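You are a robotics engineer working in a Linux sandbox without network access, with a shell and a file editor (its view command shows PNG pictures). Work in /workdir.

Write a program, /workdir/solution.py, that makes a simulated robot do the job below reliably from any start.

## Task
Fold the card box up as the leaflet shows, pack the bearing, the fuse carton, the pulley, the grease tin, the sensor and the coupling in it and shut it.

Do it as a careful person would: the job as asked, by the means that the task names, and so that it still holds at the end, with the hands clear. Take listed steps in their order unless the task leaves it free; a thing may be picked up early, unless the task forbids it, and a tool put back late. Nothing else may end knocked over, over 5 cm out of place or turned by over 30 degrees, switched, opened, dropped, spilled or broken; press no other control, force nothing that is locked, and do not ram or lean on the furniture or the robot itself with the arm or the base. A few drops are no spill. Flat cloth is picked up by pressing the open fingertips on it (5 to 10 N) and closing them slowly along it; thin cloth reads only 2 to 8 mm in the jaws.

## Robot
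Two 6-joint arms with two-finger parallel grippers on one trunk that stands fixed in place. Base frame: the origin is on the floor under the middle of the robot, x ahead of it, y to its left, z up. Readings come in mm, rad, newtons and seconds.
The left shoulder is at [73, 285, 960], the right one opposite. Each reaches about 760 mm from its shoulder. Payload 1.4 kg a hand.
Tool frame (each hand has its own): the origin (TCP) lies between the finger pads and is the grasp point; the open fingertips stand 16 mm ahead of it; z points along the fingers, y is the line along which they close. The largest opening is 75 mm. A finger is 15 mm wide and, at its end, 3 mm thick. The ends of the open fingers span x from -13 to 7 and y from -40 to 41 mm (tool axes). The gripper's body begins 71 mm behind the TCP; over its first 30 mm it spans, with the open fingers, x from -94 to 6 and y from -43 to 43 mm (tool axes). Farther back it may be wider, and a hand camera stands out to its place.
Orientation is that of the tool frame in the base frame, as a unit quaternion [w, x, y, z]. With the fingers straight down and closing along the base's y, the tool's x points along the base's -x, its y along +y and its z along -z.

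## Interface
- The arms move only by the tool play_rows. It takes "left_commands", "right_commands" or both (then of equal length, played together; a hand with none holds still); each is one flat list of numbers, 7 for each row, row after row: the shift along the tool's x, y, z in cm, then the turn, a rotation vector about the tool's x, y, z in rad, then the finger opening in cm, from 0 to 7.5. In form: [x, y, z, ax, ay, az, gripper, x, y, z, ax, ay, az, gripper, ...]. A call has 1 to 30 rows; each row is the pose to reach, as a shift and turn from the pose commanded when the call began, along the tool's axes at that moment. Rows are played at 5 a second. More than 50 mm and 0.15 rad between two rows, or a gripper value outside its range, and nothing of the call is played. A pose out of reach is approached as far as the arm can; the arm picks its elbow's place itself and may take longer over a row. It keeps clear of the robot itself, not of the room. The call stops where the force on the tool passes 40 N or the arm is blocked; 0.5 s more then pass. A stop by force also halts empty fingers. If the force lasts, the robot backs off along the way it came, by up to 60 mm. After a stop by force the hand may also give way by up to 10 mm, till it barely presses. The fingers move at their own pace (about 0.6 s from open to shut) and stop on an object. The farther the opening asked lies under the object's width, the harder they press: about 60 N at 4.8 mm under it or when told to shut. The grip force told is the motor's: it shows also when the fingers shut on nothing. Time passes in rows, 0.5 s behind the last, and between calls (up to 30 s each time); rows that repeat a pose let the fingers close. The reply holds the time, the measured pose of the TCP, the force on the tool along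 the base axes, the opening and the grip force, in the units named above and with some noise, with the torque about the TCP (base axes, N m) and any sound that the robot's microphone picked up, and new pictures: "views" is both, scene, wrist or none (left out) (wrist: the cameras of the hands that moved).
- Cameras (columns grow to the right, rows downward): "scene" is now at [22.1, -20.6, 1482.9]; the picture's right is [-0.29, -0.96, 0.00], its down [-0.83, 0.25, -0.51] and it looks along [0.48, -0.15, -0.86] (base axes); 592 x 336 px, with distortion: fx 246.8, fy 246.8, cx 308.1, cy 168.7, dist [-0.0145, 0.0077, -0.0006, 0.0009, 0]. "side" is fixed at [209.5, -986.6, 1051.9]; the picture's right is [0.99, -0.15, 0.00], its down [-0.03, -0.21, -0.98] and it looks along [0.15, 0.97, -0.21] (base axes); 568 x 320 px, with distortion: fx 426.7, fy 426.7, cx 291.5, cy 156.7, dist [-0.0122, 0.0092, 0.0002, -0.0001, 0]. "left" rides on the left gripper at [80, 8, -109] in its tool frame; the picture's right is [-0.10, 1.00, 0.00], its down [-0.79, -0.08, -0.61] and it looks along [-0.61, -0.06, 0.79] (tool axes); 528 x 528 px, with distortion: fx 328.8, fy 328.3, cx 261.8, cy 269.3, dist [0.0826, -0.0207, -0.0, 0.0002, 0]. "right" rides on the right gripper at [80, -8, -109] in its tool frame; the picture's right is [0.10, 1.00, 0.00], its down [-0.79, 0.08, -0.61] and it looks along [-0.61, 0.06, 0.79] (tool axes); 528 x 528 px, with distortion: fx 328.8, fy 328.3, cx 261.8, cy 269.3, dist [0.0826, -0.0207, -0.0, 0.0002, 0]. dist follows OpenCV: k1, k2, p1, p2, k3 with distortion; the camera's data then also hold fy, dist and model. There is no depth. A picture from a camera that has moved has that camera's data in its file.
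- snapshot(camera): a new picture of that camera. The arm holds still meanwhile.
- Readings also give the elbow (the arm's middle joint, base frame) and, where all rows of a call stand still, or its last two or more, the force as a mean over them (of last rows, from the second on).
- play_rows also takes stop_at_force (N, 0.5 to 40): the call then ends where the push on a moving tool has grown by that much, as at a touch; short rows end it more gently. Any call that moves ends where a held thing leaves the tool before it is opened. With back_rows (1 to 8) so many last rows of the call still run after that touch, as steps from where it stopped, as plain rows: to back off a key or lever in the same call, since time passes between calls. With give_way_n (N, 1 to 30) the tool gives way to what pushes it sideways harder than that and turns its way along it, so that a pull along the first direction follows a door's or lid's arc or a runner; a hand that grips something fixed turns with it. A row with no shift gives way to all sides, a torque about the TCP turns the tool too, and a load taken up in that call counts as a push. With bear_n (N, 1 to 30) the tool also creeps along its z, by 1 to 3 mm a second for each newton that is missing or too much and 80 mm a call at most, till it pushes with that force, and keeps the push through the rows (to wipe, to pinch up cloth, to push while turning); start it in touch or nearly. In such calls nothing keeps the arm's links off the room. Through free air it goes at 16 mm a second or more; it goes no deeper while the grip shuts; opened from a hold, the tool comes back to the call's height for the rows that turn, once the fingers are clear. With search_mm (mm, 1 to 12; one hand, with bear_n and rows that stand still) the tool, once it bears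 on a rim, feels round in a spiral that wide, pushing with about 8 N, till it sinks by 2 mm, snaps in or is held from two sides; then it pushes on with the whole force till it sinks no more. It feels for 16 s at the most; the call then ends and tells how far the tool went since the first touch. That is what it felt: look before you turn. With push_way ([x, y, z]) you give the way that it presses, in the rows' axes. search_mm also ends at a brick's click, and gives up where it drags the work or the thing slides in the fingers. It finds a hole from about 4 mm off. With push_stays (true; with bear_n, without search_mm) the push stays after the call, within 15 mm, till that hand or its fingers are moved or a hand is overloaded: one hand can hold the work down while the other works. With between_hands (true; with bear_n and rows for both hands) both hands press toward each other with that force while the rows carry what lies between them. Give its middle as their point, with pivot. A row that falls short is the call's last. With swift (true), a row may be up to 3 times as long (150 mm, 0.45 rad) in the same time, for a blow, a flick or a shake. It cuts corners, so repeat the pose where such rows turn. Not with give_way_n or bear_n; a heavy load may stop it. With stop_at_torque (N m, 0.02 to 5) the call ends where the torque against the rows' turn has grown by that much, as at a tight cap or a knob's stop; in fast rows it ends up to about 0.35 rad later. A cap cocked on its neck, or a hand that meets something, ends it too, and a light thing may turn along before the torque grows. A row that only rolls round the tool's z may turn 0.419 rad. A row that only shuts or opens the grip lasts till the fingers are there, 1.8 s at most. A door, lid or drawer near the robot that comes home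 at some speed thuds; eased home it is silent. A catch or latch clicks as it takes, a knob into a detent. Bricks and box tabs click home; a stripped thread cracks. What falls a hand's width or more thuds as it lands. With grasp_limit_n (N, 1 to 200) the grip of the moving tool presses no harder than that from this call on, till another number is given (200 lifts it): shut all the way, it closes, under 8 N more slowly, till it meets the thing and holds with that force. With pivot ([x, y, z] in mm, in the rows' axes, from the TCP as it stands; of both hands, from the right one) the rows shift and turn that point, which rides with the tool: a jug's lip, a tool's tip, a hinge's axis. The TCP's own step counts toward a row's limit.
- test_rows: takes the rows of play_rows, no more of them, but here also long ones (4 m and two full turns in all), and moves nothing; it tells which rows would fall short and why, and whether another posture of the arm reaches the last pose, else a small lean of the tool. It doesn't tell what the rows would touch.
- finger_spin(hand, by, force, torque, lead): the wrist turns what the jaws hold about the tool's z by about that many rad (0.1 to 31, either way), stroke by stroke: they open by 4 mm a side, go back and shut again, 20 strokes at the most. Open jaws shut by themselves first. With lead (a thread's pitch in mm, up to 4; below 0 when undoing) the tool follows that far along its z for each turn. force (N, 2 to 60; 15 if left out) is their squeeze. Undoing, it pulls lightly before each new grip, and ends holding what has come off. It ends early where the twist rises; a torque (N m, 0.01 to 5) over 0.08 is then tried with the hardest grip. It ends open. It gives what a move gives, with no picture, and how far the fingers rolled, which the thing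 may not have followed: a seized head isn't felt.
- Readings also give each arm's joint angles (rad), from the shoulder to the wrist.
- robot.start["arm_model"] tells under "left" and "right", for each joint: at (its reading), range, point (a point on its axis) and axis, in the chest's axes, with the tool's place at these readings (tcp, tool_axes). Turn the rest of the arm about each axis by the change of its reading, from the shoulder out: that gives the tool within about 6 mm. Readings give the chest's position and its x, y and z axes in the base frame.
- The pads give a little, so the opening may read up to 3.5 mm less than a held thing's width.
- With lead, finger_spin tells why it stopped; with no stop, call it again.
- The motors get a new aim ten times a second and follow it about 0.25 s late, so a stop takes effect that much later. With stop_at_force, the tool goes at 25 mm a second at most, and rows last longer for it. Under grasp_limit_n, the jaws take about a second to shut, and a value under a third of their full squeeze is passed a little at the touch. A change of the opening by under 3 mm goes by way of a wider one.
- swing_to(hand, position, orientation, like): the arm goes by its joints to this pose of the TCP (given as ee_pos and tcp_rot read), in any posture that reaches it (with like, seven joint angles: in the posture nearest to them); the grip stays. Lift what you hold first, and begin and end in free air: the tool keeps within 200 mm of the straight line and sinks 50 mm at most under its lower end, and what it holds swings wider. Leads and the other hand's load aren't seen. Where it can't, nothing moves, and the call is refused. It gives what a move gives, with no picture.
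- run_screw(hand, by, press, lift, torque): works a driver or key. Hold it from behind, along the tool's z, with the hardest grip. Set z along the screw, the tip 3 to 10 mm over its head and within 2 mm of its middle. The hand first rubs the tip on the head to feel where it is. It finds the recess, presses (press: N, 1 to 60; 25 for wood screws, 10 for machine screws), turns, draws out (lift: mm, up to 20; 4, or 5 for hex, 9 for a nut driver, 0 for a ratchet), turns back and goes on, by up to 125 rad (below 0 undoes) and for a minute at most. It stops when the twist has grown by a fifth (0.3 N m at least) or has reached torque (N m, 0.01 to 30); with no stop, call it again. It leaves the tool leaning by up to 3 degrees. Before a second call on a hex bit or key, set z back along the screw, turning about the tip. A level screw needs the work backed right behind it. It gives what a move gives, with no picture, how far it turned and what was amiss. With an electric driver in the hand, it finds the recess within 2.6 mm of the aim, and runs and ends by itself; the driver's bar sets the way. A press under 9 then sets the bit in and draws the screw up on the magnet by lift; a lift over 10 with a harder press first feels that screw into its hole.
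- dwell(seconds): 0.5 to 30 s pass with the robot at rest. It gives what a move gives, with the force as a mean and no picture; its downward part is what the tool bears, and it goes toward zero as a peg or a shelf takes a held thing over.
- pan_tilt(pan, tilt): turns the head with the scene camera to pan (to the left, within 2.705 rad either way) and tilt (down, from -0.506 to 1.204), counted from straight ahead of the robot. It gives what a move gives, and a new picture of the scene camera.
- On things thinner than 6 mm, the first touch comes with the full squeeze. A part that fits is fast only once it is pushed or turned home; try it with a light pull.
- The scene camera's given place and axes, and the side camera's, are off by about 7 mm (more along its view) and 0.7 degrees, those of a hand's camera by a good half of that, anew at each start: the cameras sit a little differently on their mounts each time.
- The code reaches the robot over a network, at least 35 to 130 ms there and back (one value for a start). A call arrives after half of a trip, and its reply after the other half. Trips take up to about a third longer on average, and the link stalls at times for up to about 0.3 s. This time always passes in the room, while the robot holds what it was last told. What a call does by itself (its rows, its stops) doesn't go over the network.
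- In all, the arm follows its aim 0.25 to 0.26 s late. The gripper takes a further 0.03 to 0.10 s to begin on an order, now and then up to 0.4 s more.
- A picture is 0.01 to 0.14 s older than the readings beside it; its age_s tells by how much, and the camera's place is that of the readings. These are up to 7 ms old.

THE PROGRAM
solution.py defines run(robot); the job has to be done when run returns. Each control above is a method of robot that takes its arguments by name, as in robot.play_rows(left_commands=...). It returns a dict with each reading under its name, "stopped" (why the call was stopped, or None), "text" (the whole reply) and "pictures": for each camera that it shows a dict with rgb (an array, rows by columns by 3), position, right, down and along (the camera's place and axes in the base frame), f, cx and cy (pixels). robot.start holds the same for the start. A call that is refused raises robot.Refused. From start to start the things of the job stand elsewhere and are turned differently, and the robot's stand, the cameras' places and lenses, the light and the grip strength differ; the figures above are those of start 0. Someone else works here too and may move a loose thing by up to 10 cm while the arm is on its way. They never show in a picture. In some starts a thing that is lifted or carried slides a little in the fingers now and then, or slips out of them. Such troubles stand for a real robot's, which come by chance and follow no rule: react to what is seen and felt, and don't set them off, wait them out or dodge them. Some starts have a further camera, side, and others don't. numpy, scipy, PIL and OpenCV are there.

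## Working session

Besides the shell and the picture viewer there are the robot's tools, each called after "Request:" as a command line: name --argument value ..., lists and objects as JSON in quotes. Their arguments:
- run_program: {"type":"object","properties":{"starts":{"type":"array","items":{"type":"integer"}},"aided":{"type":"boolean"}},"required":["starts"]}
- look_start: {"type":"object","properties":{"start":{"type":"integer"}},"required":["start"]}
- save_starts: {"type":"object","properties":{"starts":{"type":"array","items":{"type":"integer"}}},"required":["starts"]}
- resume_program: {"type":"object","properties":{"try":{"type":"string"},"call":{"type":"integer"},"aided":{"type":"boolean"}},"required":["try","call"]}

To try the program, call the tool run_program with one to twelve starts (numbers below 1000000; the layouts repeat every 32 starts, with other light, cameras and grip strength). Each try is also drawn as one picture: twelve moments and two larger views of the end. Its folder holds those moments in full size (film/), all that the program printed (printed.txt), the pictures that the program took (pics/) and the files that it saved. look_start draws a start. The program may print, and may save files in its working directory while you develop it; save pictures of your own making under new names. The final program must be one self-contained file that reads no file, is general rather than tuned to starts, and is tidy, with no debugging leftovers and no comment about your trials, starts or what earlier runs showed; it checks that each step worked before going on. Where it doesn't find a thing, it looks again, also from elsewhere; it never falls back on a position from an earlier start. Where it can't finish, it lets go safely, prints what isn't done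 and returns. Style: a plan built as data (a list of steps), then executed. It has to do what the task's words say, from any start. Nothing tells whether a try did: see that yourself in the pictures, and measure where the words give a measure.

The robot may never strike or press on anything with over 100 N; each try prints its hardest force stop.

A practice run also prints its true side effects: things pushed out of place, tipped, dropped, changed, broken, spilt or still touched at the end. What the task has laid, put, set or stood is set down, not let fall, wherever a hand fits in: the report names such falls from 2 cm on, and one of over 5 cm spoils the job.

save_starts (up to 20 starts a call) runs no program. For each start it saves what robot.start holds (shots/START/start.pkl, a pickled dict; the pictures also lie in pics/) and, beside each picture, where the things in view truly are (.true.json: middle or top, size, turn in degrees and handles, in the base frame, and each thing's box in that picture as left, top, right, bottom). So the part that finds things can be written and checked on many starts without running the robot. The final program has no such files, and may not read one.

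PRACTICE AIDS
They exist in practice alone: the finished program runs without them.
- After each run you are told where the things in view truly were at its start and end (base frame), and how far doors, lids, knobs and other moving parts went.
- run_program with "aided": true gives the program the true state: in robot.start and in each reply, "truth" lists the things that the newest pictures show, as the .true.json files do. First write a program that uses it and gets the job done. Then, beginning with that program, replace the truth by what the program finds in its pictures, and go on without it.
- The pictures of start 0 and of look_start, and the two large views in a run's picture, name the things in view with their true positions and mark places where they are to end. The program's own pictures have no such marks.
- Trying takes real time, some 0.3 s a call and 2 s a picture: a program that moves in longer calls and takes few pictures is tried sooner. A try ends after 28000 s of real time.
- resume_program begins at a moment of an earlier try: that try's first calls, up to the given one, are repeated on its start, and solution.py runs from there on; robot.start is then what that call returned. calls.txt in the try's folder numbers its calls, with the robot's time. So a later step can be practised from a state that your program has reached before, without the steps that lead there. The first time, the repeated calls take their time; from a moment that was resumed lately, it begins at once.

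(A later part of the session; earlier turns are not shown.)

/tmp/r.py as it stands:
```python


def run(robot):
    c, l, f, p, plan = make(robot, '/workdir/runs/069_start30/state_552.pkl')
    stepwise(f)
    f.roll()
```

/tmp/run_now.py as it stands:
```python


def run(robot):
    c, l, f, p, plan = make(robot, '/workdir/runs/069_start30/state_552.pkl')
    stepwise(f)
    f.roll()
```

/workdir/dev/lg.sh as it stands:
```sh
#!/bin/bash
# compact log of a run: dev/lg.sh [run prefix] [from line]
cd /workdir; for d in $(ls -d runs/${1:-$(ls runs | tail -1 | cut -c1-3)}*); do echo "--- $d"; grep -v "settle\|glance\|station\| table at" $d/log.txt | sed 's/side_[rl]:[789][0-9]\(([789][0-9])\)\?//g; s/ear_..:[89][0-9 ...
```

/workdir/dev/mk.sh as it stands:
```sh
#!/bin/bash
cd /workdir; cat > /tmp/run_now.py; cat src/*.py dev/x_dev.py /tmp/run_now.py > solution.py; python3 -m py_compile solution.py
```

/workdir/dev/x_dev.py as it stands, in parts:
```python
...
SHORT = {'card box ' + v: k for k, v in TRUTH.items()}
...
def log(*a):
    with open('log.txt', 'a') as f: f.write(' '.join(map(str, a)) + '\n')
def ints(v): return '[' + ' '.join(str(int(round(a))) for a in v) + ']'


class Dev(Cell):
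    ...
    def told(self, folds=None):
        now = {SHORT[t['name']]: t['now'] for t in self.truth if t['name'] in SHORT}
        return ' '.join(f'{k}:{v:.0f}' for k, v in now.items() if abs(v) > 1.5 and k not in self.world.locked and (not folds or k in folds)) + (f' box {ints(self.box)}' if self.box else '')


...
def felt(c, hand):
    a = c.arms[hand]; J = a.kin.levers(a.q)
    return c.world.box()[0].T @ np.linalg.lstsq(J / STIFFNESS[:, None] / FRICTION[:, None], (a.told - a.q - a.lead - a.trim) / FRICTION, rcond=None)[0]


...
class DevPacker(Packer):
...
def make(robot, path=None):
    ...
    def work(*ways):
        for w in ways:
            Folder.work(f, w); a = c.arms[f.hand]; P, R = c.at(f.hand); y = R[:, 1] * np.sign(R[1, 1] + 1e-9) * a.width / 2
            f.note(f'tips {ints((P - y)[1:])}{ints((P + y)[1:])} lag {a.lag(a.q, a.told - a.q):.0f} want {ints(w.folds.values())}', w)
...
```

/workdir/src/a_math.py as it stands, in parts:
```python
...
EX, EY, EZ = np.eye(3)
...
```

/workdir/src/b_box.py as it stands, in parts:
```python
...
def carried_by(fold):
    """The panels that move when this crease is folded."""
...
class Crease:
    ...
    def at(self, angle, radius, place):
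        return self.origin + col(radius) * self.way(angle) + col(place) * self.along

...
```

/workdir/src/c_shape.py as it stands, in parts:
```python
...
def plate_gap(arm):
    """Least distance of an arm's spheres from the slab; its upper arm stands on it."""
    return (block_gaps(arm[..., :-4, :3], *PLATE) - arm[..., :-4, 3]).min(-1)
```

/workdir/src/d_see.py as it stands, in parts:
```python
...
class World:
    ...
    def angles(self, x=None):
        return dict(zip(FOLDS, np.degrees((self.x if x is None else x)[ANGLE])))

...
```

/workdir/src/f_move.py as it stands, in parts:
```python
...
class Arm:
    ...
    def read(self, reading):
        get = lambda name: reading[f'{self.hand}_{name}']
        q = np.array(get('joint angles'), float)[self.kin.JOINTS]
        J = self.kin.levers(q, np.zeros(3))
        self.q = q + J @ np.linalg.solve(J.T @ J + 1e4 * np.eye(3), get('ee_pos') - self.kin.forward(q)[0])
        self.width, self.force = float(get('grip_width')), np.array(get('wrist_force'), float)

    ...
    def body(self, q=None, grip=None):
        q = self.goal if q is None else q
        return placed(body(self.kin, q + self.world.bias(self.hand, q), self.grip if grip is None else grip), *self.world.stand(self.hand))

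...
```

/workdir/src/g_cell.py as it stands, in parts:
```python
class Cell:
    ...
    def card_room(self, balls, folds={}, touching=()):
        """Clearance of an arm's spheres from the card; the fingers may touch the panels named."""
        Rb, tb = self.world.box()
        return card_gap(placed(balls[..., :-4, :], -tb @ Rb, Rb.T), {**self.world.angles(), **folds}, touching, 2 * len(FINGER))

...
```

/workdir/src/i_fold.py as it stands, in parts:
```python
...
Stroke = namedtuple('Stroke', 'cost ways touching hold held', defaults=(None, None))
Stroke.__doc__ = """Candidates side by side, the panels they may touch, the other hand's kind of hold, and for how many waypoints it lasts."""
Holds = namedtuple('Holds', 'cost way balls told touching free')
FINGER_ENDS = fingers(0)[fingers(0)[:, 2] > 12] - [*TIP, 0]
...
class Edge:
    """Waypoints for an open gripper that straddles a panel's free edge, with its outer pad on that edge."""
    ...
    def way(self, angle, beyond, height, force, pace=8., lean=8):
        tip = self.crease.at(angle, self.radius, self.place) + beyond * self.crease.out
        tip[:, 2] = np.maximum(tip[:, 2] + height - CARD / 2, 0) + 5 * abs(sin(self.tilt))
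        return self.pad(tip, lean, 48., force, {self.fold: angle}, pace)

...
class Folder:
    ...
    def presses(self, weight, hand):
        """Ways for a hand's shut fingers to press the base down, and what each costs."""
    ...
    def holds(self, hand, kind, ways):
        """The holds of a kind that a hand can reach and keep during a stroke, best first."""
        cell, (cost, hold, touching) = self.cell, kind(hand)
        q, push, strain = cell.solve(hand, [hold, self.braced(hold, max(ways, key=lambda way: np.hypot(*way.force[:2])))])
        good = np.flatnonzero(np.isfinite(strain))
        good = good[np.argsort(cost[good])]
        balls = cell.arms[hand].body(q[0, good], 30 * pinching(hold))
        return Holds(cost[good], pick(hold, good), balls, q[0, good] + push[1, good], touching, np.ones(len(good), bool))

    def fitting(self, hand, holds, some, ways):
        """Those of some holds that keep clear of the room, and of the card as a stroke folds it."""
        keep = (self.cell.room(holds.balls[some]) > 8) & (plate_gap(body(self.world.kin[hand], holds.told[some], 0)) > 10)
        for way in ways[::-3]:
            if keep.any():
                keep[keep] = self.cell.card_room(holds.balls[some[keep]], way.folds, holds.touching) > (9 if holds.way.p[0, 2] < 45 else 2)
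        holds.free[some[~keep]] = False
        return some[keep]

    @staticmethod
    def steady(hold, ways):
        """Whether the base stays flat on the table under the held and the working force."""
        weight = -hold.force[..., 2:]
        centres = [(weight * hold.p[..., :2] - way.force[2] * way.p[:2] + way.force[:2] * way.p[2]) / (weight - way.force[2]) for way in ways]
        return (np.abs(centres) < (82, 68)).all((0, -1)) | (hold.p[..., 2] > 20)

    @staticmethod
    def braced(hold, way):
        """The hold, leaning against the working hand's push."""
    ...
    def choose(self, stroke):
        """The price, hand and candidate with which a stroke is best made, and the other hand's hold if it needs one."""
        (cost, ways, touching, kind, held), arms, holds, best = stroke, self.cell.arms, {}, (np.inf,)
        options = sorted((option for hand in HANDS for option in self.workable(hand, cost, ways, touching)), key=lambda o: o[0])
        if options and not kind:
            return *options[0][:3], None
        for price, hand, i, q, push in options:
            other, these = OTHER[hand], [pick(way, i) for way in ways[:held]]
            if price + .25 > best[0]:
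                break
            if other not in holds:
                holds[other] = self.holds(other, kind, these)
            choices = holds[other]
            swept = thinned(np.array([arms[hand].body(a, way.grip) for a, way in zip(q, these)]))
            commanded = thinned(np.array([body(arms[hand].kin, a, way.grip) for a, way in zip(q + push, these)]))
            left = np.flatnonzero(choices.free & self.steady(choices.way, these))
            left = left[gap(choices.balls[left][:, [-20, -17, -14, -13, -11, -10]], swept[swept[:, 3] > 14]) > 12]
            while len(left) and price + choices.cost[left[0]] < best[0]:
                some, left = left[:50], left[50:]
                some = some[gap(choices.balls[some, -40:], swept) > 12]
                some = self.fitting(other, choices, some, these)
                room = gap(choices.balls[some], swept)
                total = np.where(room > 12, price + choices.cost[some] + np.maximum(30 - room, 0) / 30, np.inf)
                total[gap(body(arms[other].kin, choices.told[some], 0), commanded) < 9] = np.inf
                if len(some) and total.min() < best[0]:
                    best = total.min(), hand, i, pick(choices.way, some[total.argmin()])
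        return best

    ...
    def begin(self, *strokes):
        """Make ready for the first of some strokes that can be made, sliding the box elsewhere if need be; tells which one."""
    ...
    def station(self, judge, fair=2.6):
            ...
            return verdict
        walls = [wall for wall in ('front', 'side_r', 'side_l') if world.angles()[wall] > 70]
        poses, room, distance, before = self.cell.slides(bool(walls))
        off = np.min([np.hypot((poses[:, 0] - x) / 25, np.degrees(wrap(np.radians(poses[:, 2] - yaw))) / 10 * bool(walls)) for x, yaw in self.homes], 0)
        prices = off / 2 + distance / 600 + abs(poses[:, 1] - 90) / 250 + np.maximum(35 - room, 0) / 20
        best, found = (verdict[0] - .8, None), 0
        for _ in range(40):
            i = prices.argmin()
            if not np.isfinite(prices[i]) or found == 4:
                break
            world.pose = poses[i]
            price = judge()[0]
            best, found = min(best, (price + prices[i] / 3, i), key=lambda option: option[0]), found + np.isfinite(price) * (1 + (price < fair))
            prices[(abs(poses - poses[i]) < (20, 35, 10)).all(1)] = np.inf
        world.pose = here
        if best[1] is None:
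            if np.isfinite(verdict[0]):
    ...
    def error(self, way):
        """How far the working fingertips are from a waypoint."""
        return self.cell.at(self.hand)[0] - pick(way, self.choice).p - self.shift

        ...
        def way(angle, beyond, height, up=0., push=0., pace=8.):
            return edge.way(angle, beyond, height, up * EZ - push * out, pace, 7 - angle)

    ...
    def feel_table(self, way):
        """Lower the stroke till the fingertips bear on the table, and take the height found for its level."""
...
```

```bash
cd /workdir; dev/lg.sh | sed 's/ hold [^]]*]//; s/ box .*//'
```

```text
--- runs/070_start30
> 552 left p [-12 -143 101] z [62 32 -72] x [-79 25 -56] [-38 15 -91] [34 -89 -29] -18
 562 tips [-172 36][-123 56] lag 4 want [41 63 0] at [-10 -148 46] err [2 -5 -4] felt [-1 -1 2] w 53.5 top:55 front:41
 563 tips [-165 40][-116 60] lag 5 want [41 63 0] at [-11 -140 50] err [1 -6 -6] felt [0 0 0] w 53.5 top:56 front:44
 564 tips [-136 45][-87 66] lag 11 want [62 68 0] at [-11 -112 55] err [1 -5 -6] felt [-1 0 1] w 53.3 top:60 front:71
 565 tips [-116 43][-67 64] lag 19 want [76 75 0] at [-11 -91 53] err [1 -5 -4] felt [0 2 -2] w 53.3 top:60 front:90 ear_fl:100 ear_fr:107
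 566 tips [-108 42][-59 62] lag 19 want [86 78 0] at [-11 -83 52] err [1 -9 -1] felt [2 5 -9] w 53.3 top:63 front:92 inner:-4 ear_fl:103 ear_fr:109
 567 tips [-90 42][-50 61] lag 23 want [88 85 0] at [-9 -70 52] err [3 -11 5] felt [5 10 -20] w 44.9 top:66 front:93 inner:-8 ear_fr:112 ear_fl:118
 568 tips [-89 45][-49 57] lag 39 want [89 88 17] at [-8 -69 51] err [4 -11 14] felt [6 10 -26] w 41.8 top:66 inner:-9 front:94 ear_fr:113 ear_fl:117
 569 tips [-84 50][-49 57] lag 44 want [89 88 37] at [-8 -66 53] err [4 -6 24] felt [7 9 -29] w 36.0 top:68 inner:-10 front:93 ear_fr:113 ear_fl:111
 570 tips [-76 54][-48 57] lag 46 want [90 88 57] at [-8 -62 56] err [4 1 33] felt [8 8 -28] w 28.3 top:70 inner:-8 front:92 ear_fr:113 ear_fl:110
 571 tips [-68 59][-45 56] lag 46 want [90 88 92] at [-8 -56 58] err [4 10 39] felt [6 2 -22] w 23.3 top:81 inner:4 front:91 ear_fr:115 ear_fl:112
 572 tips [-48 55][-45 55] lag 48 want [90 88 92] at [-9 -47 55] err [3 24 37] felt [4 2 -21] w 2.4 top:83 inner:4 front:91 ear_fl:111 ear_fr:114
 572 rock -8 at [-9 -47 55] err [3 19 37] felt [4 2 -21] w 2.4 top:83 inner:4 front:91 ear_fl:111 ear_fr:114
 573 tips [-47 55][-45 55] lag 55 want [90 88 92] at [-8 -46 55] err [4 25 36] felt [5 0 -23] w 1.9 top:83 inner:4 front:91 ear_fl:111 ear_fr:114
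 573 rock -14 at [-8 -46 55] err [4 20 36] felt [5 0 -23] w 1.9 top:83 inner:4 front:91 ear_fl:111 ear_fr:114
 574 tips [-47 55][-45 55] lag 57 want [90 88 92] at [-8 -46 55] err [4 25 37] felt [5 -2 -22] w 1.9 inner:4 top:83 front:91 ear_fl:111 ear_fr:114
 574 rock -20 at [-8 -46 55] err [4 20 37] felt [5 -2 -22] w 1.9 inner:4 top:83 front:91 ear_fl:111 ear_fr:114
 575 tips [-87 48][-86 48] lag 63 want [90 88 92] at [0 -87 48] err [12 -16 30] felt [0 1 -15] w 1.4 top:98 front:55
 575 rock -26 at [0 -87 48] err [12 -21 30] felt [0 1 -15] w 1.4 top:98 front:55
 576 tips [-113 13][-112 13] lag 56 want [90 88 92] at [-2 -112 13] err [10 -41 -6] felt [-2 6 -3] w 1.9 inner:3 top:113
 576 rock 0 at [-2 -112 13] err [10 -46 -6] felt [-2 6 -3] w 1.9 inner:3 top:113
 577 tips [-111 13][-109 12] lag 54 want [90 88 92] at [-3 -110 13] err [9 -39 -6] felt [-3 6 -1] w 1.9 inner:5 top:125
 577 rock -14 at [-3 -110 13] err [9 -44 -6] felt [-3 6 -1] w 1.9 inner:5 top:125
 578 tips [-109 17][-107 16] lag 55 want [90 88 92] at [-2 -108 17] err [10 -37 -2] felt [-3 7 -1] w 1.7 inner:4 top:129 front:6
 578 rock -22 at [-2 -108 17] err [10 -42 -2] felt [-3 7 -1] w 1.7 inner:4 top:129 front:6
 579 tips [-107 21][-105 20] lag 56 want [90 88 92] at [-2 -106 21] err [10 -35 2] felt [-3 7 -3] w 1.7 inner:4 top:130 front:12
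 579 rock -28 at [-2 -106 21] err [10 -40 2] felt [-3 7 -3] w 1.7 inner:4 top:130 front:12
 580 tips [-122 36][-105 21] lag 42 want [90 88 92] at [-2 -113 28] err [10 -42 10] felt [-3 6 -1] w 23.3 inner:4 top:132 front:12 ear_fl:102
 581 tips [-133 18][-111 13] lag 50 want [90 88 92] at [-2 -122 15] err [10 -49 -3] felt [-1 5 -2] w 23.3 inner:2 top:115
 582 tips [-103 64][-79 62] lag 23 want [90 88 92] at [-5 -91 63] err [7 -18 -4] felt [-1 2 -1] w 23.8 inner:2 top:90 front:46
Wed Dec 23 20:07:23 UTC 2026
```

```bash
cd /workdir; grep "^  56[3-9]\|^  57[01]" runs/070*/log.txt | sed 's/ tips.* hold/ hold/' | cut -c1-200; grep -h "side_l\|side_r" runs/038*/printed.txt runs/037*/printed.txt runs/036*/printed.txt | head -24 | cut -c1-230
```

```text
  563 hold [6 -9 -5] side_r:74 top:56 front:44 ear_fr:81 ear_br:86 ear_fl:83 ear_bl:85 side_l:81 box [413 106 741 -110 0]
  564 hold [6 -9 -5] top:60 side_r:74 front:71 ear_fl:85 ear_fr:83 ear_br:86 side_l:81 ear_bl:85 box [413 106 741 -110 0]
  565 hold [5 -9 -5] top:60 side_r:76 front:90 ear_fl:100 ear_fr:107 ear_br:86 side_l:82 ear_bl:85 box [413 106 741 -110 0]
  566 hold [9 -7 -5] top:63 side_r:77 front:92 inner:-4 ear_fl:103 ear_fr:109 ear_br:86 side_l:82 ear_bl:85 box [416 100 741 -113 0]
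  567 hold [14 -5 -5] top:66 side_r:78 front:93 inner:-8 ear_fr:112 ear_fl:118 ear_br:86 side_l:82 ear_bl:85 box [420 92 741 -117 0]
  568 hold [14 -4 -5] top:66 side_r:78 inner:-9 front:94 ear_fr:113 ear_fl:117 ear_br:86 side_l:81 ear_bl:85 box [421 91 741 -117 0]
  569 hold [14 -4 -5] top:68 side_r:78 inner:-10 front:93 ear_fr:113 ear_fl:111 ear_br:86 side_l:81 ear_bl:85 box [421 91 741 -117 0]
  570 hold [14 -4 -5] top:70 side_r:79 inner:-8 front:92 ear_fr:113 ear_fl:110 ear_br:86 side_l:81 ear_bl:85 box [421 91 741 -117 0]
  571 hold [14 -4 -5] top:81 side_r:87 inner:4 front:91 ear_fr:115 ear_fl:112 ear_br:86 side_l:87 ear_bl:85 box [421 91 741 -117 0]
 187 over 5.4 left at [-11.1 -65.5  26.2] err [0.9 1.5 6.7] felt [ 0.7  3.2 -3.4] w 22.8 {ear_fl: 90, ear_fr: 91, front: 90, inner: 56, side_l: 91, side_r: 91, top: 98} box [431, 91, 741] -89 0
 188 over 43.1 left at [ -9.9 -66.9  26.8] err [2.1 1.1 7.3] felt [ 1.1  3.2 -3.6] w 16.6 {ear_fl: 93, ear_fr: 93, front: 91, inner: 84, side_l: 91, side_r: 91, top: 80} box [431, 90, 741] -89 0
 191 over 28.6 left at [-11.5 -68.   27.6] err [0.5 1.  8.1] felt [ 1.5  4.8 -7.7] w 9.8 {ear_fl: 90, ear_fr: 90, front: 90, inner: 108, side_l: 88, side_r: 88, top: 70} box [431, 90, 741] -89 0
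 192 over 51.2 left at [-10.9 -67.3  28.9] err [1.1 3.7 9.4] felt [ 1.8  6.  -8.8] w 12.2 {ear_fl: 90, ear_fr: 90, front: 90, inner: 110, side_l: 88, side_r: 88, top: 64} box [431, 90, 742] -89 0
 193 over 27.5 left at [-10.  -70.2  26.8] err [2.  2.8 7.3] felt [ 0.6  3.4 -4.3] w 9.1 {ear_fl: 90, ear_fr: 90, front: 90, inner: 110, side_l: 88, side_r: 88, top: 69} box [431, 90, 741] -89 0
 194 over 27.2 left at [-10.1 -70.2  26.3] err [1.9 2.8 6.8] felt [  0.6   3.4 -13.5] w 9.1 {ear_fl: 90, ear_fr: 90, front: 90, inner: 110, side_l: 88, side_r: 88, top: 69} box [431, 90, 741] -89 0
 195 over 2.4 left at [ -8.3 -65.1  24.8] err [3.7 7.9 5.3] felt [ 0.1  2.5 -2.5] w 21.8 {ear_fl: 90, ear_fr: 90, front: 89, inner: 85, side_l: 88, side_r: 88, top: 72} box [432, 90, 741] -89 0
 196 over 0.1 left at [-14.9 -72.9  87.6] err [-2.9  0.1 -1.9] felt [-0.1 -0.1  0.9] w 24.0 {ear_fl: 85, ear_fr: 87, front: 52, inner: 59, side_l: 84, side_r: 85, top: 54} box [432, 90, 741] -89 0
MARK 197 rolled t 731.0 {ear_fl: 85, ear_fr: 87, front: 52, inner: 59, side_l: 84, side_r: 85, top: 54} box [432, 90, 741] -89 0
MARK 201 front t 739.8 {ear_fl: 85, front: 52, inner: 59, side_l: 84, top: 54} box [432, 86, 741] -88 0
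 185 over left at [-13.1 -87.4  60.2] err [-1.1  1.8 -1.1] felt [-0.6 -0.4  2.6] w 53.8 {ear_fl: 88, ear_fr: 88, front: 80, inner: 2, side_l: 82, side_r: 80, top: 63} box [428, 91, 741] -89 0
 186 over left at [-12.7 -77.9  53.7] err [-0.7 -1.7 -2.9] felt [-0.3  1.1 -2.1] w 54.0 {ear_fl: 96, ear_fr: 99, front: 87, inner: 4, side_l: 84, side_r: 82, top: 69} box [428, 91, 741] -89 0
 187 over left at [-12.2 -65.1  43.5] err [-0.2 -4.6 -3. ] felt [-0.3  3.3 -6.6] w 42.7 {ear_fl: 103, ear_fr: 104, front: 91, inner: 10, side_l: 89, side_r: 89, top: 83} box [428, 91, 741] -89 0
 188 over left at [-12.5 -59.6  34.4] err [-0.5  0.2 -3.4] felt [-0.7  0.9 -6.1] w 40.3 {ear_fl: 96, ear_fr: 96, front: 91, inner: 13, side_l: 92, side_r: 92, top: 97} box [428, 91, 741] -89 0
 190 over left at [-12.2 -59.7  28.5] err [-0.2  1.9 -2. ] felt [-0.6  1.1 -5.6] w 34.1 {ear_fl: 92, ear_fr: 92, front: 90, inner: 30, side_l: 92, side_r: 92, top: 99} box [431, 90, 741] -90 0
 192 over left at [-12.2 -61.7  23.7] err [-0.2  2.9 -0.7] felt [ 0.2  2.4 -5.3] w 27.8 {ear_fl: 90, ear_fr: 90, front: 90, inner: 46, side_l: 91, side_r: 91, top: 98} box [431, 90, 741] -90 0
 193 over left at [-12.7 -64.7  22.4] err [-0.7  4.1  0.8] felt [ 0.4  3.2 -3.7] w 20.4 {ear_fl: 90, ear_fr: 90, front: 90, inner: 58, side_l: 91, side_r: 91, top: 98} box [432, 90, 741] -90 0
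 194 over left at [-12.8 -64.8  22.7] err [-0.8  8.3  2. ] felt [ 0.5  2.5 -1.8] w 19.7 {ear_fl: 90, ear_fr: 90, front: 90, inner: 59, side_l: 91, side_r: 91, top: 98} box [432, 90, 741] -90 0
 195 over left at [-12.9 -64.7  22.7] err [-0.9  8.4  2. ] felt [ 0.5  2.5 -1.8] w 19.7 {ear_fl: 90, ear_fr: 90, front: 90, inner: 59, side_l: 91, side_r: 91, top: 98} box [432, 90, 741] -90 0
 196 over left at [-12.4 -65.4  22. ] err [-0.4  7.7  4.3] felt [  0.8   2.6 -13.3] w 19.4 {ear_fl: 90, ear_fr: 90, front: 90, inner: 59, side_l: 91, side_r: 91, top: 98} box [432, 90, 741] -90 0
 197 over left at [-11.9 -64.1  17.2] err [ 0.1  9.  -3.5] felt [-0.3 -2.4  4.9] w 24.0 {ear_fl: 90, ear_fr: 90, front: 89, inner: 60, side_l: 91, side_r: 91, top: 97} box [432, 90, 741] -90 0
 198 over left at [-13.9 -73.6  88.5] err [-1.9 -0.5 -2.2] felt [ 0.2 -0.1  0.9] w 23.5 {ear_fl: 85, ear_fr: 87, front: 52, inner: 32, side_l: 83, side_r: 85, top: 57} box [431, 90, 741] -89 0
MARK 199 rolled t 730.2 {ear_fl: 85, ear_fr: 87, front: 52, inner: 32, side_r: 85, top: 57} box [431, 90, 741] -89 0
MARK 203 front t 739.0 {ear_fl: 85, front: 51, inner: 32, side_l: 83, top: 57} box [432, 86, 742] -89 0
```

View /workdir/runs/070_start30/film.png

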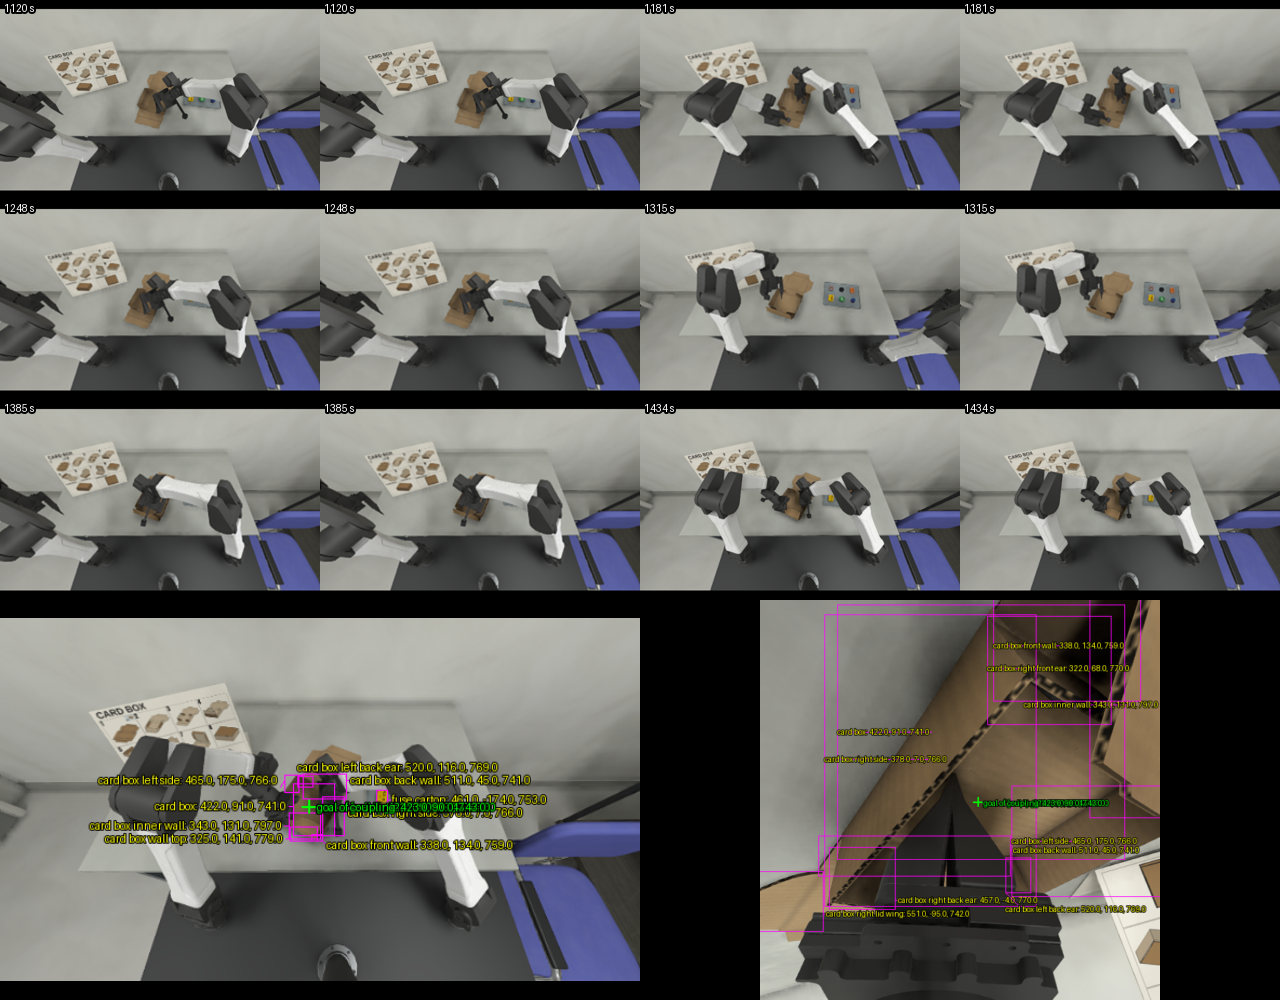

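```bash
cd /workdir; grep "SURVEY\|pinched\|slid" runs/069*/log.txt | cut -c1-230 | head -12; grep "settle\|glance\|^  562" runs/070*/log.txt | cut -c1-250; sed -n 1,60p src/d_see.py
```

```text
SURVEY 492 t 1219 cpu 9 [433 93 -106] [ 0.8  2.3 -0.2] side_r:81(81) side_l:79(79) ear_fr:80(81) ear_fl:84(84) ear_br:86(86) ear_bl:86(85) front:8(9) lying 6 packed 0
SURVEY 505 t 1252 cpu 19 [425 155 -110] [-1.6  2.8 -0.1] side_r:81(82) side_l:79(79) ear_fr:82(81) ear_fl:84(83) ear_br:84(86) ear_bl:83(85) front:8(9) wing_l:23 lying 6 packed 0
SURVEY 537 t 1328 cpu 29 [428 154 -110] [ 0.8  2.  -0.2] side_r:74(75) side_l:81(81) ear_fr:80(81) ear_fl:81(84) ear_br:84(86) ear_bl:86(85) front:41(41) top:41(55) inner:18(2) lying 6 packed 0
  542 pinched at [102 -6 34] err [2 -6 3] felt [1 0 1] w 2.2 side_r:74 ear_fr:81 ear_br:86 front:41 top:55 ear_fl:84 box [426 151 742 -110 0]
  543 slid at [150 -1 34] err [3 -2 3] felt [0 0 0] w 2.2 side_r:74 ear_fr:81 ear_br:86 front:41 top:55 ear_fl:83 box [413 106 741 -110 0]
## roll the front wall over the ears: the box had to be slid to a better place
SURVEY 552 t 1390 cpu 151 [415 107 -110] [1.9 1.3 0.4] side_r:73(74) side_l:81(81) ear_fr:78(81) ear_fl:80(83) ear_br:88(86) ear_bl:86(85) front:41(41) top:26(55) inner:38(2) lying 6 packed 0
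SURVEY 579 t 1451 cpu 160 [454 98 -118] [ 1.7  1.5 -0.1] side_r:80(81) side_l:82(82) ear_fr:79(81) ear_fl:81(83) ear_br:86(86) ear_bl:85(84) front:33(34) top:47(67) inner:26(2) lying 6 packed 0
  584 pinched at [100 -4 28] err [3 -4 -3] felt [1 0 2] w 2.2 side_r:80 ear_fr:81 ear_br:86 front:33 top:67 ear_fl:83 box [451 94 742 -118 0]
  585 slid at [93 36 29] err [4 -2 -3] felt [0 0 2] w 2.2 side_r:80 ear_fr:81 ear_br:86 front:33 top:67 ear_fl:83 box [454 93 742 -96 0]
## roll the front wall over the ears: the box had to be slid to a better place
SURVEY 594 t 1508 cpu 187 [456 94 -96] [1.6 1.5 0.2] side_r:78(80) side_l:81(82) ear_fr:78(81) ear_fl:80(83) ear_br:86(86) ear_bl:86(84) front:33(33) top:33(67) inner:44(2) lying 6 packed 0
   settle right [3 16 -9 35 11 1] [4 13 8 -9 2 9] [-5.  -4.9 -8.2] [-2.7 -2.8 -8.7]
   glance 556 right [ 0.8  0.5 -0. ]
   settle left [1 -13 2 13 0 -5] [4 -13 8 -9 -9 -9] [-2.2  0.1  1.4] [0.4 0.  0.4]
   glance 561 left [0.7 1.2 0.4]
  562 tips [-172 36][-123 56] lag 4 want [41 63 0] at [-10 -148 46] err [2 -5 -4] felt [-1 -1 2] w 53.5 hold [6 -9 -5] side_r:74 top:55 front:41 ear_fr:81 ear_br:86 ear_fl:83 ear_bl:85 side_l:81 box [413 106 741 -110 0]


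# ---------------------------------------------------------------------------------------------
# Seeing. One state holds what is known of the arms' true geometry, of the cameras' mounts, and of
# the box's place and folds. It is fitted to the card's edges in each picture.
# ---------------------------------------------------------------------------------------------
OFFSET = {'left': slice(0, 6), 'right': slice(17, 23)}      # of the joints' readings
STAND = {'left': slice(6, 11), 'right': slice(23, 28)}      # shift and tilt of an arm's foot
MOUNT = {'left': slice(11, 17), 'right': slice(28, 34), 'scene': slice(34, 40)}
RIG, PLACE, ANGLE, SHAKE = slice(0, 40), slice(40, 43), slice(43, 57), slice(57, 63)
ARM_MEAN = [-.004, .009, .003, .044, -.007, 0, 8, 3, -3.5, -.003, -.023] + [0] * 6
ARM_SPREAD = [.012, .012, .012, .045, .025, .07, 10, 7, 4, .008, .008] + [5] * 3 + [.007] * 3
PLAY = vec(.0035, .001, .0005, .001, .0015, .001)   # backlash of each joint (rad)
SAG = vec(0, 1.7e-5, 0, 8.6e-5, 12e-5, 0)           # unread bending for each mm of lever of the hand's weight (rad)
HAND_MASS = vec(-15, 0, -110)
FINGER_CORNERS = np.array([[6.5, -39.3, 16.0], [6.5, 39.3, 16.0]])     # of the open hand, as its camera sees them


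def _edge_points():
    """Points along the panels' outlines: panel, whether on a crease, place and direction."""
    rows = []

    def add(panel, crease, *corners):
        for a, b in zip(corners, corners[1:]):
            a, b = vec(*a, CARD / 2), vec(*b, CARD / 2)
            n = max(1, int(np.linalg.norm(b - a) / 6))
            rows.extend((NAMES.index(panel), crease, *(a + (b - a) * (i + .5) / n), *unit(b - a)) for i in range(n))

    for name, (_, _, _, outline) in PANELS.items():
        for a, b in zip(outline, outline[1:] + outline[:1]):
            creases = [fold for fold, (parent, point, axis, _) in PANELS.items() if parent and name in (fold, parent)
                       and all(abs(np.cross(vec(*p, 0) - vec(*point, 0), axis)[2]) < .1 for p in (a, b))]
            if name == 'inner' and not creases and a[1] == b[1]:
                add(name, False, (-30, a[1]), (30, a[1]))
            elif name in creases or not creases:
                add(name, bool(creases), a, b)
    add('inner', False, *TABS)
    add('inner', False, *mirrored(TABS))
    rows = np.array(rows)
    return rows[:, 0].astype(int), rows[:, 1] > 0, rows[:, 2:5], rows[:, 5:]


def _faces(outline):
    """The planes that bound a panel, as normal and distance; padded to nine."""
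    corners = vec(*np.transpose(outline), 0)
    normals = unit(np.cross(np.roll(corners, -1, 0) - corners, EZ))
    return np.vstack([np.c_[normals, dot(normals, corners)], [0, 0, -1, 0], *[[0, 0, 1, CARD]] * (8 - len(outline))])


EDGE_PANEL, EDGE_CREASE, EDGE_POINT, EDGE_ALONG = _edge_points()
FACES = np.array([_faces(outline) for *_, outline in PANELS.values()])
MOVED_BY = np.array([[name in carried_by(fold) for fold in FOLDS] for name in NAMES])
PARENTS = [NAMES.index(PANELS[fold][0]) for fold in FOLDS]
HINGE_POINT, HINGE_AXIS = np.array([[(*PANELS[fold][1], CARD / 2), PANELS[fold][2]] for fold in FOLDS]).swapaxes(0, 1)
Edges = namedtuple('Edges', 'panel p along across half on_card')


def panel_arrays(angles):
    return [np.array(part) for part in zip(*panel_poses(angles).values())]
```

```bash
cd /workdir; awk '/SURVEY 505/{p=1} p; /SURVEY 537/{exit}' runs/069*/log.txt | sed 's/ at \[.* hold/ hold/; s/ear_..:[0-9]*//g' | cut -c1-170; grep -c . runs/069_start30/calls.txt; sed -n 505,537p runs/069_start30/calls.txt | tr '\n' ';'
```

```text
SURVEY 505 t 1252 cpu 19 [425 155 -110] [-1.6  2.8 -0.1] side_r:81(82) side_l:79(79) (81) (83) (86) (85) front:8(9) wing_l:23 lying 6 packed 0
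== raise the front wall
  station [425 155 -110]2.3 1 4.3s
> 505 left p [-15 -162 47] z [50 12 -86] x [-87 7 -50] hold [54 0 5] [-32 -36 -88] [93 -31 -21] -20
   settle right [0 10 1 16 8 0] [4 13 -8 9 9 9] [-3.2 -4.8 -6.1] [-2.5 -3.2 -8.7]
   glance 509 right [7.5 5.5 0.1]
   settle left [-5 3 6 4 -1 -7] [4 13 8 -9 -9 -9] [-3.6  1.2 -1.7] [-2.7 -0.9 -1.5]
   glance 514 left [-4.9 -3.4  0.3]
  518 around hold [9 -5 -6] top:2 side_r:75 front:78    side_l:79 box [427 152 741 -110 0]
  519 grasp hold [9 -5 -6] side_r:75 front:83    side_l:79 box [427 152 741 -110 0]
  520 curl hold [9 -5 -5] top:8 inner:2 side_r:75 front:91    side_l:78 box [427 152 742 -110 0]
  521 curl hold [10 -2 -5] top:19 inner:4 side_r:75 front:85    side_l:78 box [427 152 741 -110 0]
  522 curl hold [10 -4 -6] top:56 inner:5 side_r:75 front:54    box [427 152 741 -110 0]
  523 curl hold [10 -4 -6] inner:6 top:85 side_r:75 front:32    box [427 152 741 -110 0]
  524 curl hold [9 -5 -6] inner:7 top:93 side_r:75 front:26    box [427 152 741 -110 0]
  526 curl hold [10 -4 -6] inner:2 top:73 side_r:75 front:41    box [426 152 741 -110 0]
  527 curl hold [10 -4 -6] side_r:75   top:55  front:41 box [426 152 741 -110 0]
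SURVEY 537 t 1328 cpu 29 [428 154 -110] [ 0.8  2.  -0.2] side_r:74(75) side_l:81(81) (81) (84) (86) (85) front:41(41) top:41(55) inner:18(2) lying 6 packed 0
702
505 1251.9 s play_rows;506 1263.5 s play_rows;507 1264.2 s play_rows;508 1265.2 s play_rows;509 1265.3 s snapshot;510 1268.0 s play_rows;511 1271.5 s play_rows;512 1272.2 s play_rows;513 1273.0 s play_rows;514 1273.1 s snapshot;515 1274.6 s play_rows;516 1277.8 s play_rows;517 1279.4 s play_rows;518 1280.2 s play_rows;519 1281.2 s play_rows;520 1282.3 s play_rows;521 1283.7 s play_rows;522 1284.9 s play_rows;523 1286.1 s play_rows;524 1287.1 s play_rows;525 1297.6 s dwell;526 1299.0 s play_rows;527 1301.0 s play_rows;528 1303.2 s play_rows;529 1306.7 s play_rows;530 1311.3 s play_rows;531 1311.4 s snapshot;532 1315.2 s play_rows;533 1315.3 s snapshot;534 1318.2 s play_rows;535 1323.0 s play_rows;536 1323.1 s snapshot;537 1327.7 s play_rows;
```

```bash
cd /workdir; cat > /tmp/ed.py <<'EOF'
s = open('src/i_fold.py').read()
s = s.replace("or found == 4:", "or found >= 4:")
s = s.replace("Holds = namedtuple('Holds', 'cost way balls told touching free')", "Holds = namedtuple('Holds', 'cost way balls told touching toll')")
s = s.replace("touching, np.ones(len(good), bool))", "touching, np.full(len(good), np.nan))")
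a, b = s.index('    def fitting('), s.index('    @staticmethod\n    def steady')
s = s[:a] + '''    def fitting(self, hand, holds, some, ways):
        """Those of some holds that keep clear of the room, and of the card as a stroke folds it; a near miss takes a toll."""
        new = some[np.isnan(holds.toll[some])]
        if len(new):
            least = 9 if holds.way.p[0, 2] < 45 else 2
            room = np.where((self.cell.room(holds.balls[new]) > 8) & (plate_gap(body(self.world.kin[hand], holds.told[new], 0)) > 10), 99., 0)
            for folds in {str(way.folds): way.folds for way in ways}.values():
                keep = room > least
                room[keep] = np.minimum(room[keep], self.cell.card_room(holds.balls[new[keep]], folds, holds.touching))
            holds.toll[new] = np.where(room > least, np.maximum(least + 14 - room, 0) / 20, np.inf)
        return some[np.isfinite(holds.toll[some])]

''' + s[b:]
s = s.replace("left = np.flatnonzero(choices.free & self.steady(choices.way, these))", "left = np.flatnonzero(~np.isinf(choices.toll) & self.steady(choices.way, these))")
s = s.replace("price + choices.cost[some] + np.maximum(30 - room, 0) / 30", "price + choices.cost[some] + choices.toll[some] + np.maximum(30 - room, 0) / 30")
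open('src/i_fold.py', 'w').write(s)
EOF
python3 /tmp/ed.py; dev/mk.sh < /tmp/r.py
```

```text
(no output)
```

Request:
resume_program --try "069_start30" --call 552 --aided true

```text
start 30: the program ran to its end; ended at 1435 s after 29 calls; force stops 0; side effects: spares is still touched; spares inner is still touched; picture: runs/071_start30/film.png
truly, at the start (base frame, mm): card box middle [422.0, 59.0, 741.0], turned -92.0 degrees; bearing middle [550.0, -186.0, 752.0], turned 177.0 degrees; card box inside top [424.0, 59.0, 743.0], turned -92.0 degrees; fuse carton middle [461.0, -174.0, 753.0], turned 168.0 degrees; pulley middle [539.0, -265.0, 754.0], turned 172.0 degrees; grease tin middle [450.0, -253.0, 753.0], turned -176.0 degrees; sensor middle [524.0, -344.0, 753.0], turned 175.0 degrees; coupling middle [439.0, -332.0, 755.0], turned 172.0 degrees; card box inner wall middle [265.0, 65.0, 741.0], turned to 0.0 degrees (shut 90.0, open 0.0); card box wall top middle [293.0, 64.0, 741.0], turned to -0.0 degrees (shut 90.0, open 0.0); card box front wall middle [321.0, 63.0, 741.0], turned to -0.0 degrees (shut 90.0, open 0.0); card box right front ear middle [316.0, -53.0, 741.0], turned to -0.0 degrees (shut 90.0, open 0.0); card box right side middle [418.0, -57.0, 741.0], turned to 0.0 degrees (shut 90.0, open 0.0); card box left front ear middle [323.0, 179.0, 741.0], turned to -0.0 degrees (shut 90.0, open 0.0); spares tray middle [495.0, -259.0, 746.0], turned 172.0 degrees; card box left side middle [426.0, 176.0, 741.0], turned to 0.0 degrees (shut 90.0, open 0.0)
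truly, at the end (base frame, mm): card box middle [419.0, 96.0, 741.0], turned -115.0 degrees; bearing middle [550.0, -186.0, 752.0], turned 177.0 degrees; card box inside top [421.0, 95.0, 743.0], turned -115.0 degrees; fuse carton middle [461.0, -174.0, 753.0], turned 168.0 degrees; coupling middle [439.0, -332.0, 755.0], turned 172.0 degrees; card box inner wall middle [346.0, 130.0, 801.0], turned to 1.8 degrees (shut 90.0, open 0.0); card box right side middle [379.0, 10.0, 766.0], turned to 81.3 degrees (shut 90.0, open 0.0); card box wall top middle [326.0, 139.0, 784.0], turned to 84.5 degrees (shut 90.0, open 0.0); card box front wall middle [337.0, 134.0, 762.0], turned to 54.4 degrees (shut 90.0, open 0.0); card box left front ear middle [377.0, 188.0, 769.0], turned to 83.5 degrees (shut 90.0, open 0.0); card box right back ear middle [459.0, 3.0, 770.0], turned to 85.6 degrees (shut 90.0, open 0.0); card box right front ear middle [321.0, 68.0, 770.0], turned to 81.4 degrees (shut 90.0, open 0.0); card box back wall middle [511.0, 54.0, 741.0], turned to 0.1 degrees (shut 90.0, open 0.0); card box left side middle [459.0, 182.0, 766.0], turned to 83.1 degrees (shut 90.0, open 0.0); card box left back ear middle [516.0, 125.0, 769.0], turned to 84.6 degrees (shut 90.0, open 0.0); card box right lid wing middle [557.0, -84.0, 742.0], turned to 0.2 degrees (shut 90.0, open 0.0)
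truly, parts that move: card box inner wall turns from 90 (shut) to 0 (open) degrees: 0 at the start, -1.6 to 12.6 on the way, 1.8 at the end; card box wall top turns from 90 (shut) to 0 (open) degrees: -0 at the start, -0 to 126.3 on the way, 84.5 at the end; card box front wall turns from 90 (shut) to 0 (open) degrees: -0 at the start, -0 to 91.7 on the way, 54.4 at the end; card box right front ear turns from 90 (shut) to 0 (open) degrees: -0 at the start, -0 to 115.9 on the way, 81.4 at the end; card box right side turns from 90 (shut) to 0 (open) degrees: 0 at the start, 0 to 87 on the way, 81.3 at the end; card box left front ear turns from 90 (shut) to 0 (open) degrees: -0 at the start, -0 to 105.6 on the way, 83.5 at the end; card box left side turns from 90 (shut) to 0 (open) degrees: 0 at the start, 0 to 87.8 on the way, 83.1 at the end; card box right back ear turns from 90 (shut) to 0 (open) degrees: 85.6 at the start, 85.6 to 85.6 on the way, 85.6 at the end
```

```bash
cd /workdir; grep station runs/071*/log.txt; dev/lg.sh | grep -v " rock " | sed 's/ at \[[^]]*\]//; s/ box .*//'
```

```text
  station [415 107 -110]3.0 1 6.3s
--- runs/071_start30
> 552 left p [-12 -143 101] z [62 32 -72] x [-79 25 -56] hold [54 0 5] [-38 15 -91] [34 -89 -29] -18
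 561 tips [-171 37][-122 58] lag 3 want [41 63 0] err [1 -3 -3] felt [0 0 0] w 53.5 hold [5 -5 -5] top:55 front:41
 562 tips [-163 41][-114 62] lag 5 want [41 63 0] err [1 -4 -4] felt [0 0 -1] w 53.5 hold [5 -5 -5] top:55 front:45
 563 tips [-135 48][-86 69] lag 10 want [62 68 0] err [1 -4 -4] felt [-1 1 1] w 53.5 hold [6 -7 -6] top:60 front:70
 564 tips [-112 44][-64 66] lag 16 want [76 75 0] err [0 -1 -3] felt [-1 1 0] w 53.3 hold [6 -7 -6] top:62 front:89 ear_fr:106
 565 tips [-107 43][-58 64] lag 17 want [86 78 0] err [0 -8 1] felt [1 4 -7] w 53.3 hold [7 -6 -6] top:64 front:91 inner:-2 ear_fl:103 ear_fr:110
 566 tips [-93 41][-52 60] lag 20 want [88 85 0] err [2 -13 4] felt [5 10 -19] w 45.1 hold [10 -4 -6] top:70 front:92 inner:3 ear_fl:105 ear_fr:114
 567 tips [-92 42][-51 54] lag 32 want [89 88 17] err [2 -13 11] felt [6 9 -24] w 42.2 hold [10 -4 -6] top:71 inner:13 front:92 ear_fl:105 ear_fr:115
 568 tips [-86 46][-50 53] lag 37 want [89 88 37] err [2 -8 20] felt [6 9 -26] w 36.5 hold [9 -3 -6] top:74 inner:12 front:91 ear_fl:105 ear_fr:115
 569 tips [-77 52][-49 55] lag 40 want [90 88 57] err [3 1 30] felt [6 7 -24] w 28.3 hold [10 -3 -6] top:77 inner:9 front:91 ear_fl:106 ear_fr:116
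 570 tips [-70 60][-47 57] lag 44 want [90 88 92] err [3 8 40] felt [6 3 -20] w 23.0 hold [10 -4 -6] top:78 inner:9 front:91 ear_fl:106 ear_fr:116
 571 tips [-50 56][-48 56] lag 44 want [90 88 92] err [1 22 38] felt [4 2 -20] w 2.2 hold [10 -4 -6] inner:8 top:79 front:91 ear_fl:105 ear_fr:116
 572 tips [-49 56][-47 55] lag 51 want [90 88 92] err [2 23 37] felt [5 0 -22] w 1.9 hold [10 -4 -6] inner:8 top:80 front:91 ear_fl:105 ear_fr:116
 573 tips [-49 56][-47 55] lag 53 want [90 88 92] err [2 23 37] felt [5 -2 -21] w 1.7 hold [10 -4 -6] inner:8 top:80 front:91 ear_fl:105 ear_fr:116
 574 tips [-66 55][-65 54] lag 58 want [90 88 92] err [14 5 36] felt [1 -1 -16] w 1.4 hold [10 -4 -6] top:87 front:88 ear_fr:111 ear_fl:101
 575 tips [-118 14][-117 14] lag 62 want [90 88 92] err [12 -47 -4] felt [-2 6 -4] w 1.4 hold [10 -4 -6] inner:4 top:114 front:2
 576 tips [-115 20][-113 20] lag 60 want [90 88 92] err [12 -43 1] felt [-3 7 -2] w 1.4 hold [10 -4 -6] inner:4 top:120 front:10
 577 tips [-112 25][-110 24] lag 61 want [90 88 92] err [12 -40 6] felt [-4 8 -1] w 1.4 hold [10 -4 -6] inner:4 top:122 front:16
 578 tips [-109 28][-108 27] lag 61 want [90 88 92] err [12 -38 9] felt [-4 9 -1] w 1.4 hold [10 -4 -6] inner:4 top:123 front:20
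 579 tips [-124 42][-107 27] lag 46 want [90 88 92] err [12 -45 16] felt [-3 7 -1] w 23.0 hold [11 -3 -6] inner:4 top:126 front:20
 580 tips [-137 20][-114 15] lag 54 want [90 88 92] err [11 -52 -1] felt [-2 6 -1] w 23.0 hold [11 -2 -6] inner:3 top:116 front:2
 581 tips [-101 67][-77 65] lag 22 want [90 88 92] err [7 -16 0] felt [-1 2 -2] w 23.5 hold [11 -3 -6] inner:2 top:84 front:54
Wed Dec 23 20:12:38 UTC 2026
```

```bash
cd /workdir; cat > /tmp/r.py <<'EOF'


def run(robot):
    c, l, f, p, plan = make(robot, '/workdir/runs/061_start30/state_453.pkl')
    radius = 101.2
    edge = Edge('front', c.world.angles(), radius, (0,), 16); out = edge.crease.out
    def way(angle, beyond, height, up=0., push=0., pace=8., k=1.):
        return edge.way(angle, beyond, height, up * EZ - push * out, pace, 7 - angle * k)
    def in_line(hand):
        cost, press, touching = f.presses(20, hand)
        return cost + abs(press.p[:, 0]) / 30, press, touching
    f.begin(Stroke(edge.cost, [way(0, 10, 30), way(0, 0, 0, -5, 9), way(25, 0, 0, 2, 7, k=1.3)], [*carried_by('front'), 'base'], in_line))
    def say():
        P, R = c.at(f.hand); y = R[:, 1] * np.sign(R[:, 1] @ out); A = {SHORT[t['name']]: t['now'] for t in c.truth if t['name'] in SHORT}
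        return f"{ints((P + y * c.arms[f.hand].grip / 2)[1:])}F{ints(felt(c, f.hand)[1:])}L{np.degrees(np.arcsin(R[1, 2])):.0f}A{ints([A.get(k, 99) for k in ('front', 'top', 'inner')])}"
    for H, k, up in ((7, 1, 2), (7, 1.4, 2), (8.5, 1.2, 2), (5.5, 1.2, 2)):
        down = [way(0, 8, 7, pace=12), way(0, 8, 0, pace=2.3), way(0, 8, 0, -2), way(0, 8, 0, -5)]
        try:
            f.work(way(0, 10, 30, pace=20), *down); f.feel_table(down[-1])
            f.work(*[way(0, 0, 0, u, push, 4) for u, push in ((-5, 2), (-5, H + 2), (-5, H + 2), (-3, H))]); log('V', H, k, up, say())
            for a in (0, 2, 4, 6, 9, 12, 15, 18, 21, 25):
                f.work(way(a, 0, 0, np.interp(a * radius, (0, 440), (.3, up)), H, k=k)); log('   ', a, say())
                if f.error(way(a, 0, 0, k=k)) @ out < -30: break
            else:
                f.work(way(15, 0, 0, 0, 3), way(5, 3, 0), way(0, 14, 6)); continue
        except Trouble as e: log(e)
        f.work(*(way(0, beyond, 70, pace=20) for beyond in (-35, 15)))
EOF
dev/mk.sh < /tmp/r.py
```

```text
(no output)
```

Request:
resume_program --try "061_start30" --call 453 --aided true

```text
start 30: the program ran to its end; ended at 1192 s after 54 calls; force stops 0; side effects: spares is still touched; picture: runs/072_start30/film.png
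truly, at the start (base frame, mm): card box middle [422.0, 59.0, 741.0], turned -92.0 degrees; bearing middle [550.0, -186.0, 752.0], turned 177.0 degrees; card box inside top [424.0, 59.0, 743.0], turned -92.0 degrees; fuse carton middle [461.0, -174.0, 753.0], turned 168.0 degrees; pulley middle [539.0, -265.0, 754.0], turned 172.0 degrees; grease tin middle [450.0, -253.0, 753.0], turned -176.0 degrees; sensor middle [524.0, -344.0, 753.0], turned 175.0 degrees; coupling middle [439.0, -332.0, 755.0], turned 172.0 degrees; card box inner wall middle [265.0, 65.0, 741.0], turned to 0.0 degrees (shut 90.0, open 0.0); card box wall top middle [293.0, 64.0, 741.0], turned to -0.0 degrees (shut 90.0, open 0.0); card box front wall middle [321.0, 63.0, 741.0], turned to -0.0 degrees (shut 90.0, open 0.0); card box right front ear middle [316.0, -53.0, 741.0], turned to -0.0 degrees (shut 90.0, open 0.0); card box right side middle [418.0, -57.0, 741.0], turned to 0.0 degrees (shut 90.0, open 0.0); card box left front ear middle [323.0, 179.0, 741.0], turned to -0.0 degrees (shut 90.0, open 0.0); spares tray middle [495.0, -259.0, 746.0], turned 172.0 degrees; card box left side middle [426.0, 176.0, 741.0], turned to 0.0 degrees (shut 90.0, open 0.0)
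truly, at the end (base frame, mm): card box middle [434.0, 88.0, 741.0], turned -107.0 degrees; bearing middle [550.0, -186.0, 752.0], turned 177.0 degrees; card box inside top [435.0, 87.0, 743.0], turned -107.0 degrees; fuse carton middle [461.0, -174.0, 753.0], turned 168.0 degrees; sensor middle [524.0, -344.0, 753.0], turned 175.0 degrees; coupling middle [439.0, -332.0, 755.0], turned 172.0 degrees; card box inner wall middle [285.0, 135.0, 750.0], turned to 1.0 degrees (shut 90.0, open 0.0); card box wall top middle [311.0, 127.0, 746.0], turned to 0.9 degrees (shut 90.0, open 0.0); card box right side middle [405.0, -3.0, 766.0], turned to 81.3 degrees (shut 90.0, open 0.0); card box front wall middle [337.0, 118.0, 744.0], turned to 5.1 degrees (shut 90.0, open 0.0); card box right back ear middle [485.0, 0.0, 770.0], turned to 85.7 degrees (shut 90.0, open 0.0); card box right front ear middle [340.0, 48.0, 770.0], turned to 81.0 degrees (shut 90.0, open 0.0); card box back wall middle [530.0, 58.0, 741.0], turned to 0.1 degrees (shut 90.0, open 0.0); card box left front ear middle [381.0, 175.0, 771.0], turned to 83.2 degrees (shut 90.0, open 0.0); card box left back ear middle [527.0, 131.0, 771.0], turned to 84.7 degrees (shut 90.0, open 0.0); card box left side middle [463.0, 180.0, 766.0], turned to 79.5 degrees (shut 90.0, open 0.0)
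truly, parts that move: card box inner wall turns from 90 (shut) to 0 (open) degrees: 0 at the start, -0.9 to 11.4 on the way, 1 at the end; card box wall top turns from 90 (shut) to 0 (open) degrees: -0 at the start, -0.9 to 12.6 on the way, 0.9 at the end; card box front wall turns from 90 (shut) to 0 (open) degrees: -0 at the start, -0 to 20.3 on the way, 5.1 at the end; card box right front ear turns from 90 (shut) to 0 (open) degrees: -0 at the start, -0 to 81.1 on the way, 81 at the end; card box right side turns from 90 (shut) to 0 (open) degrees: 0 at the start, 0 to 81.4 on the way, 81.3 at the end; card box left front ear turns from 90 (shut) to 0 (open) degrees: -0 at the start, -0 to 83.3 on the way, 83.2 at the end; card box left side turns from 90 (shut) to 0 (open) degrees: 0 at the start, 0 to 79.5 on the way, 79.5 at the end; card box right back ear turns from 90 (shut) to 0 (open) degrees: 85.8 at the start, 85.7 to 85.8 on the way, 85.7 at the end
```

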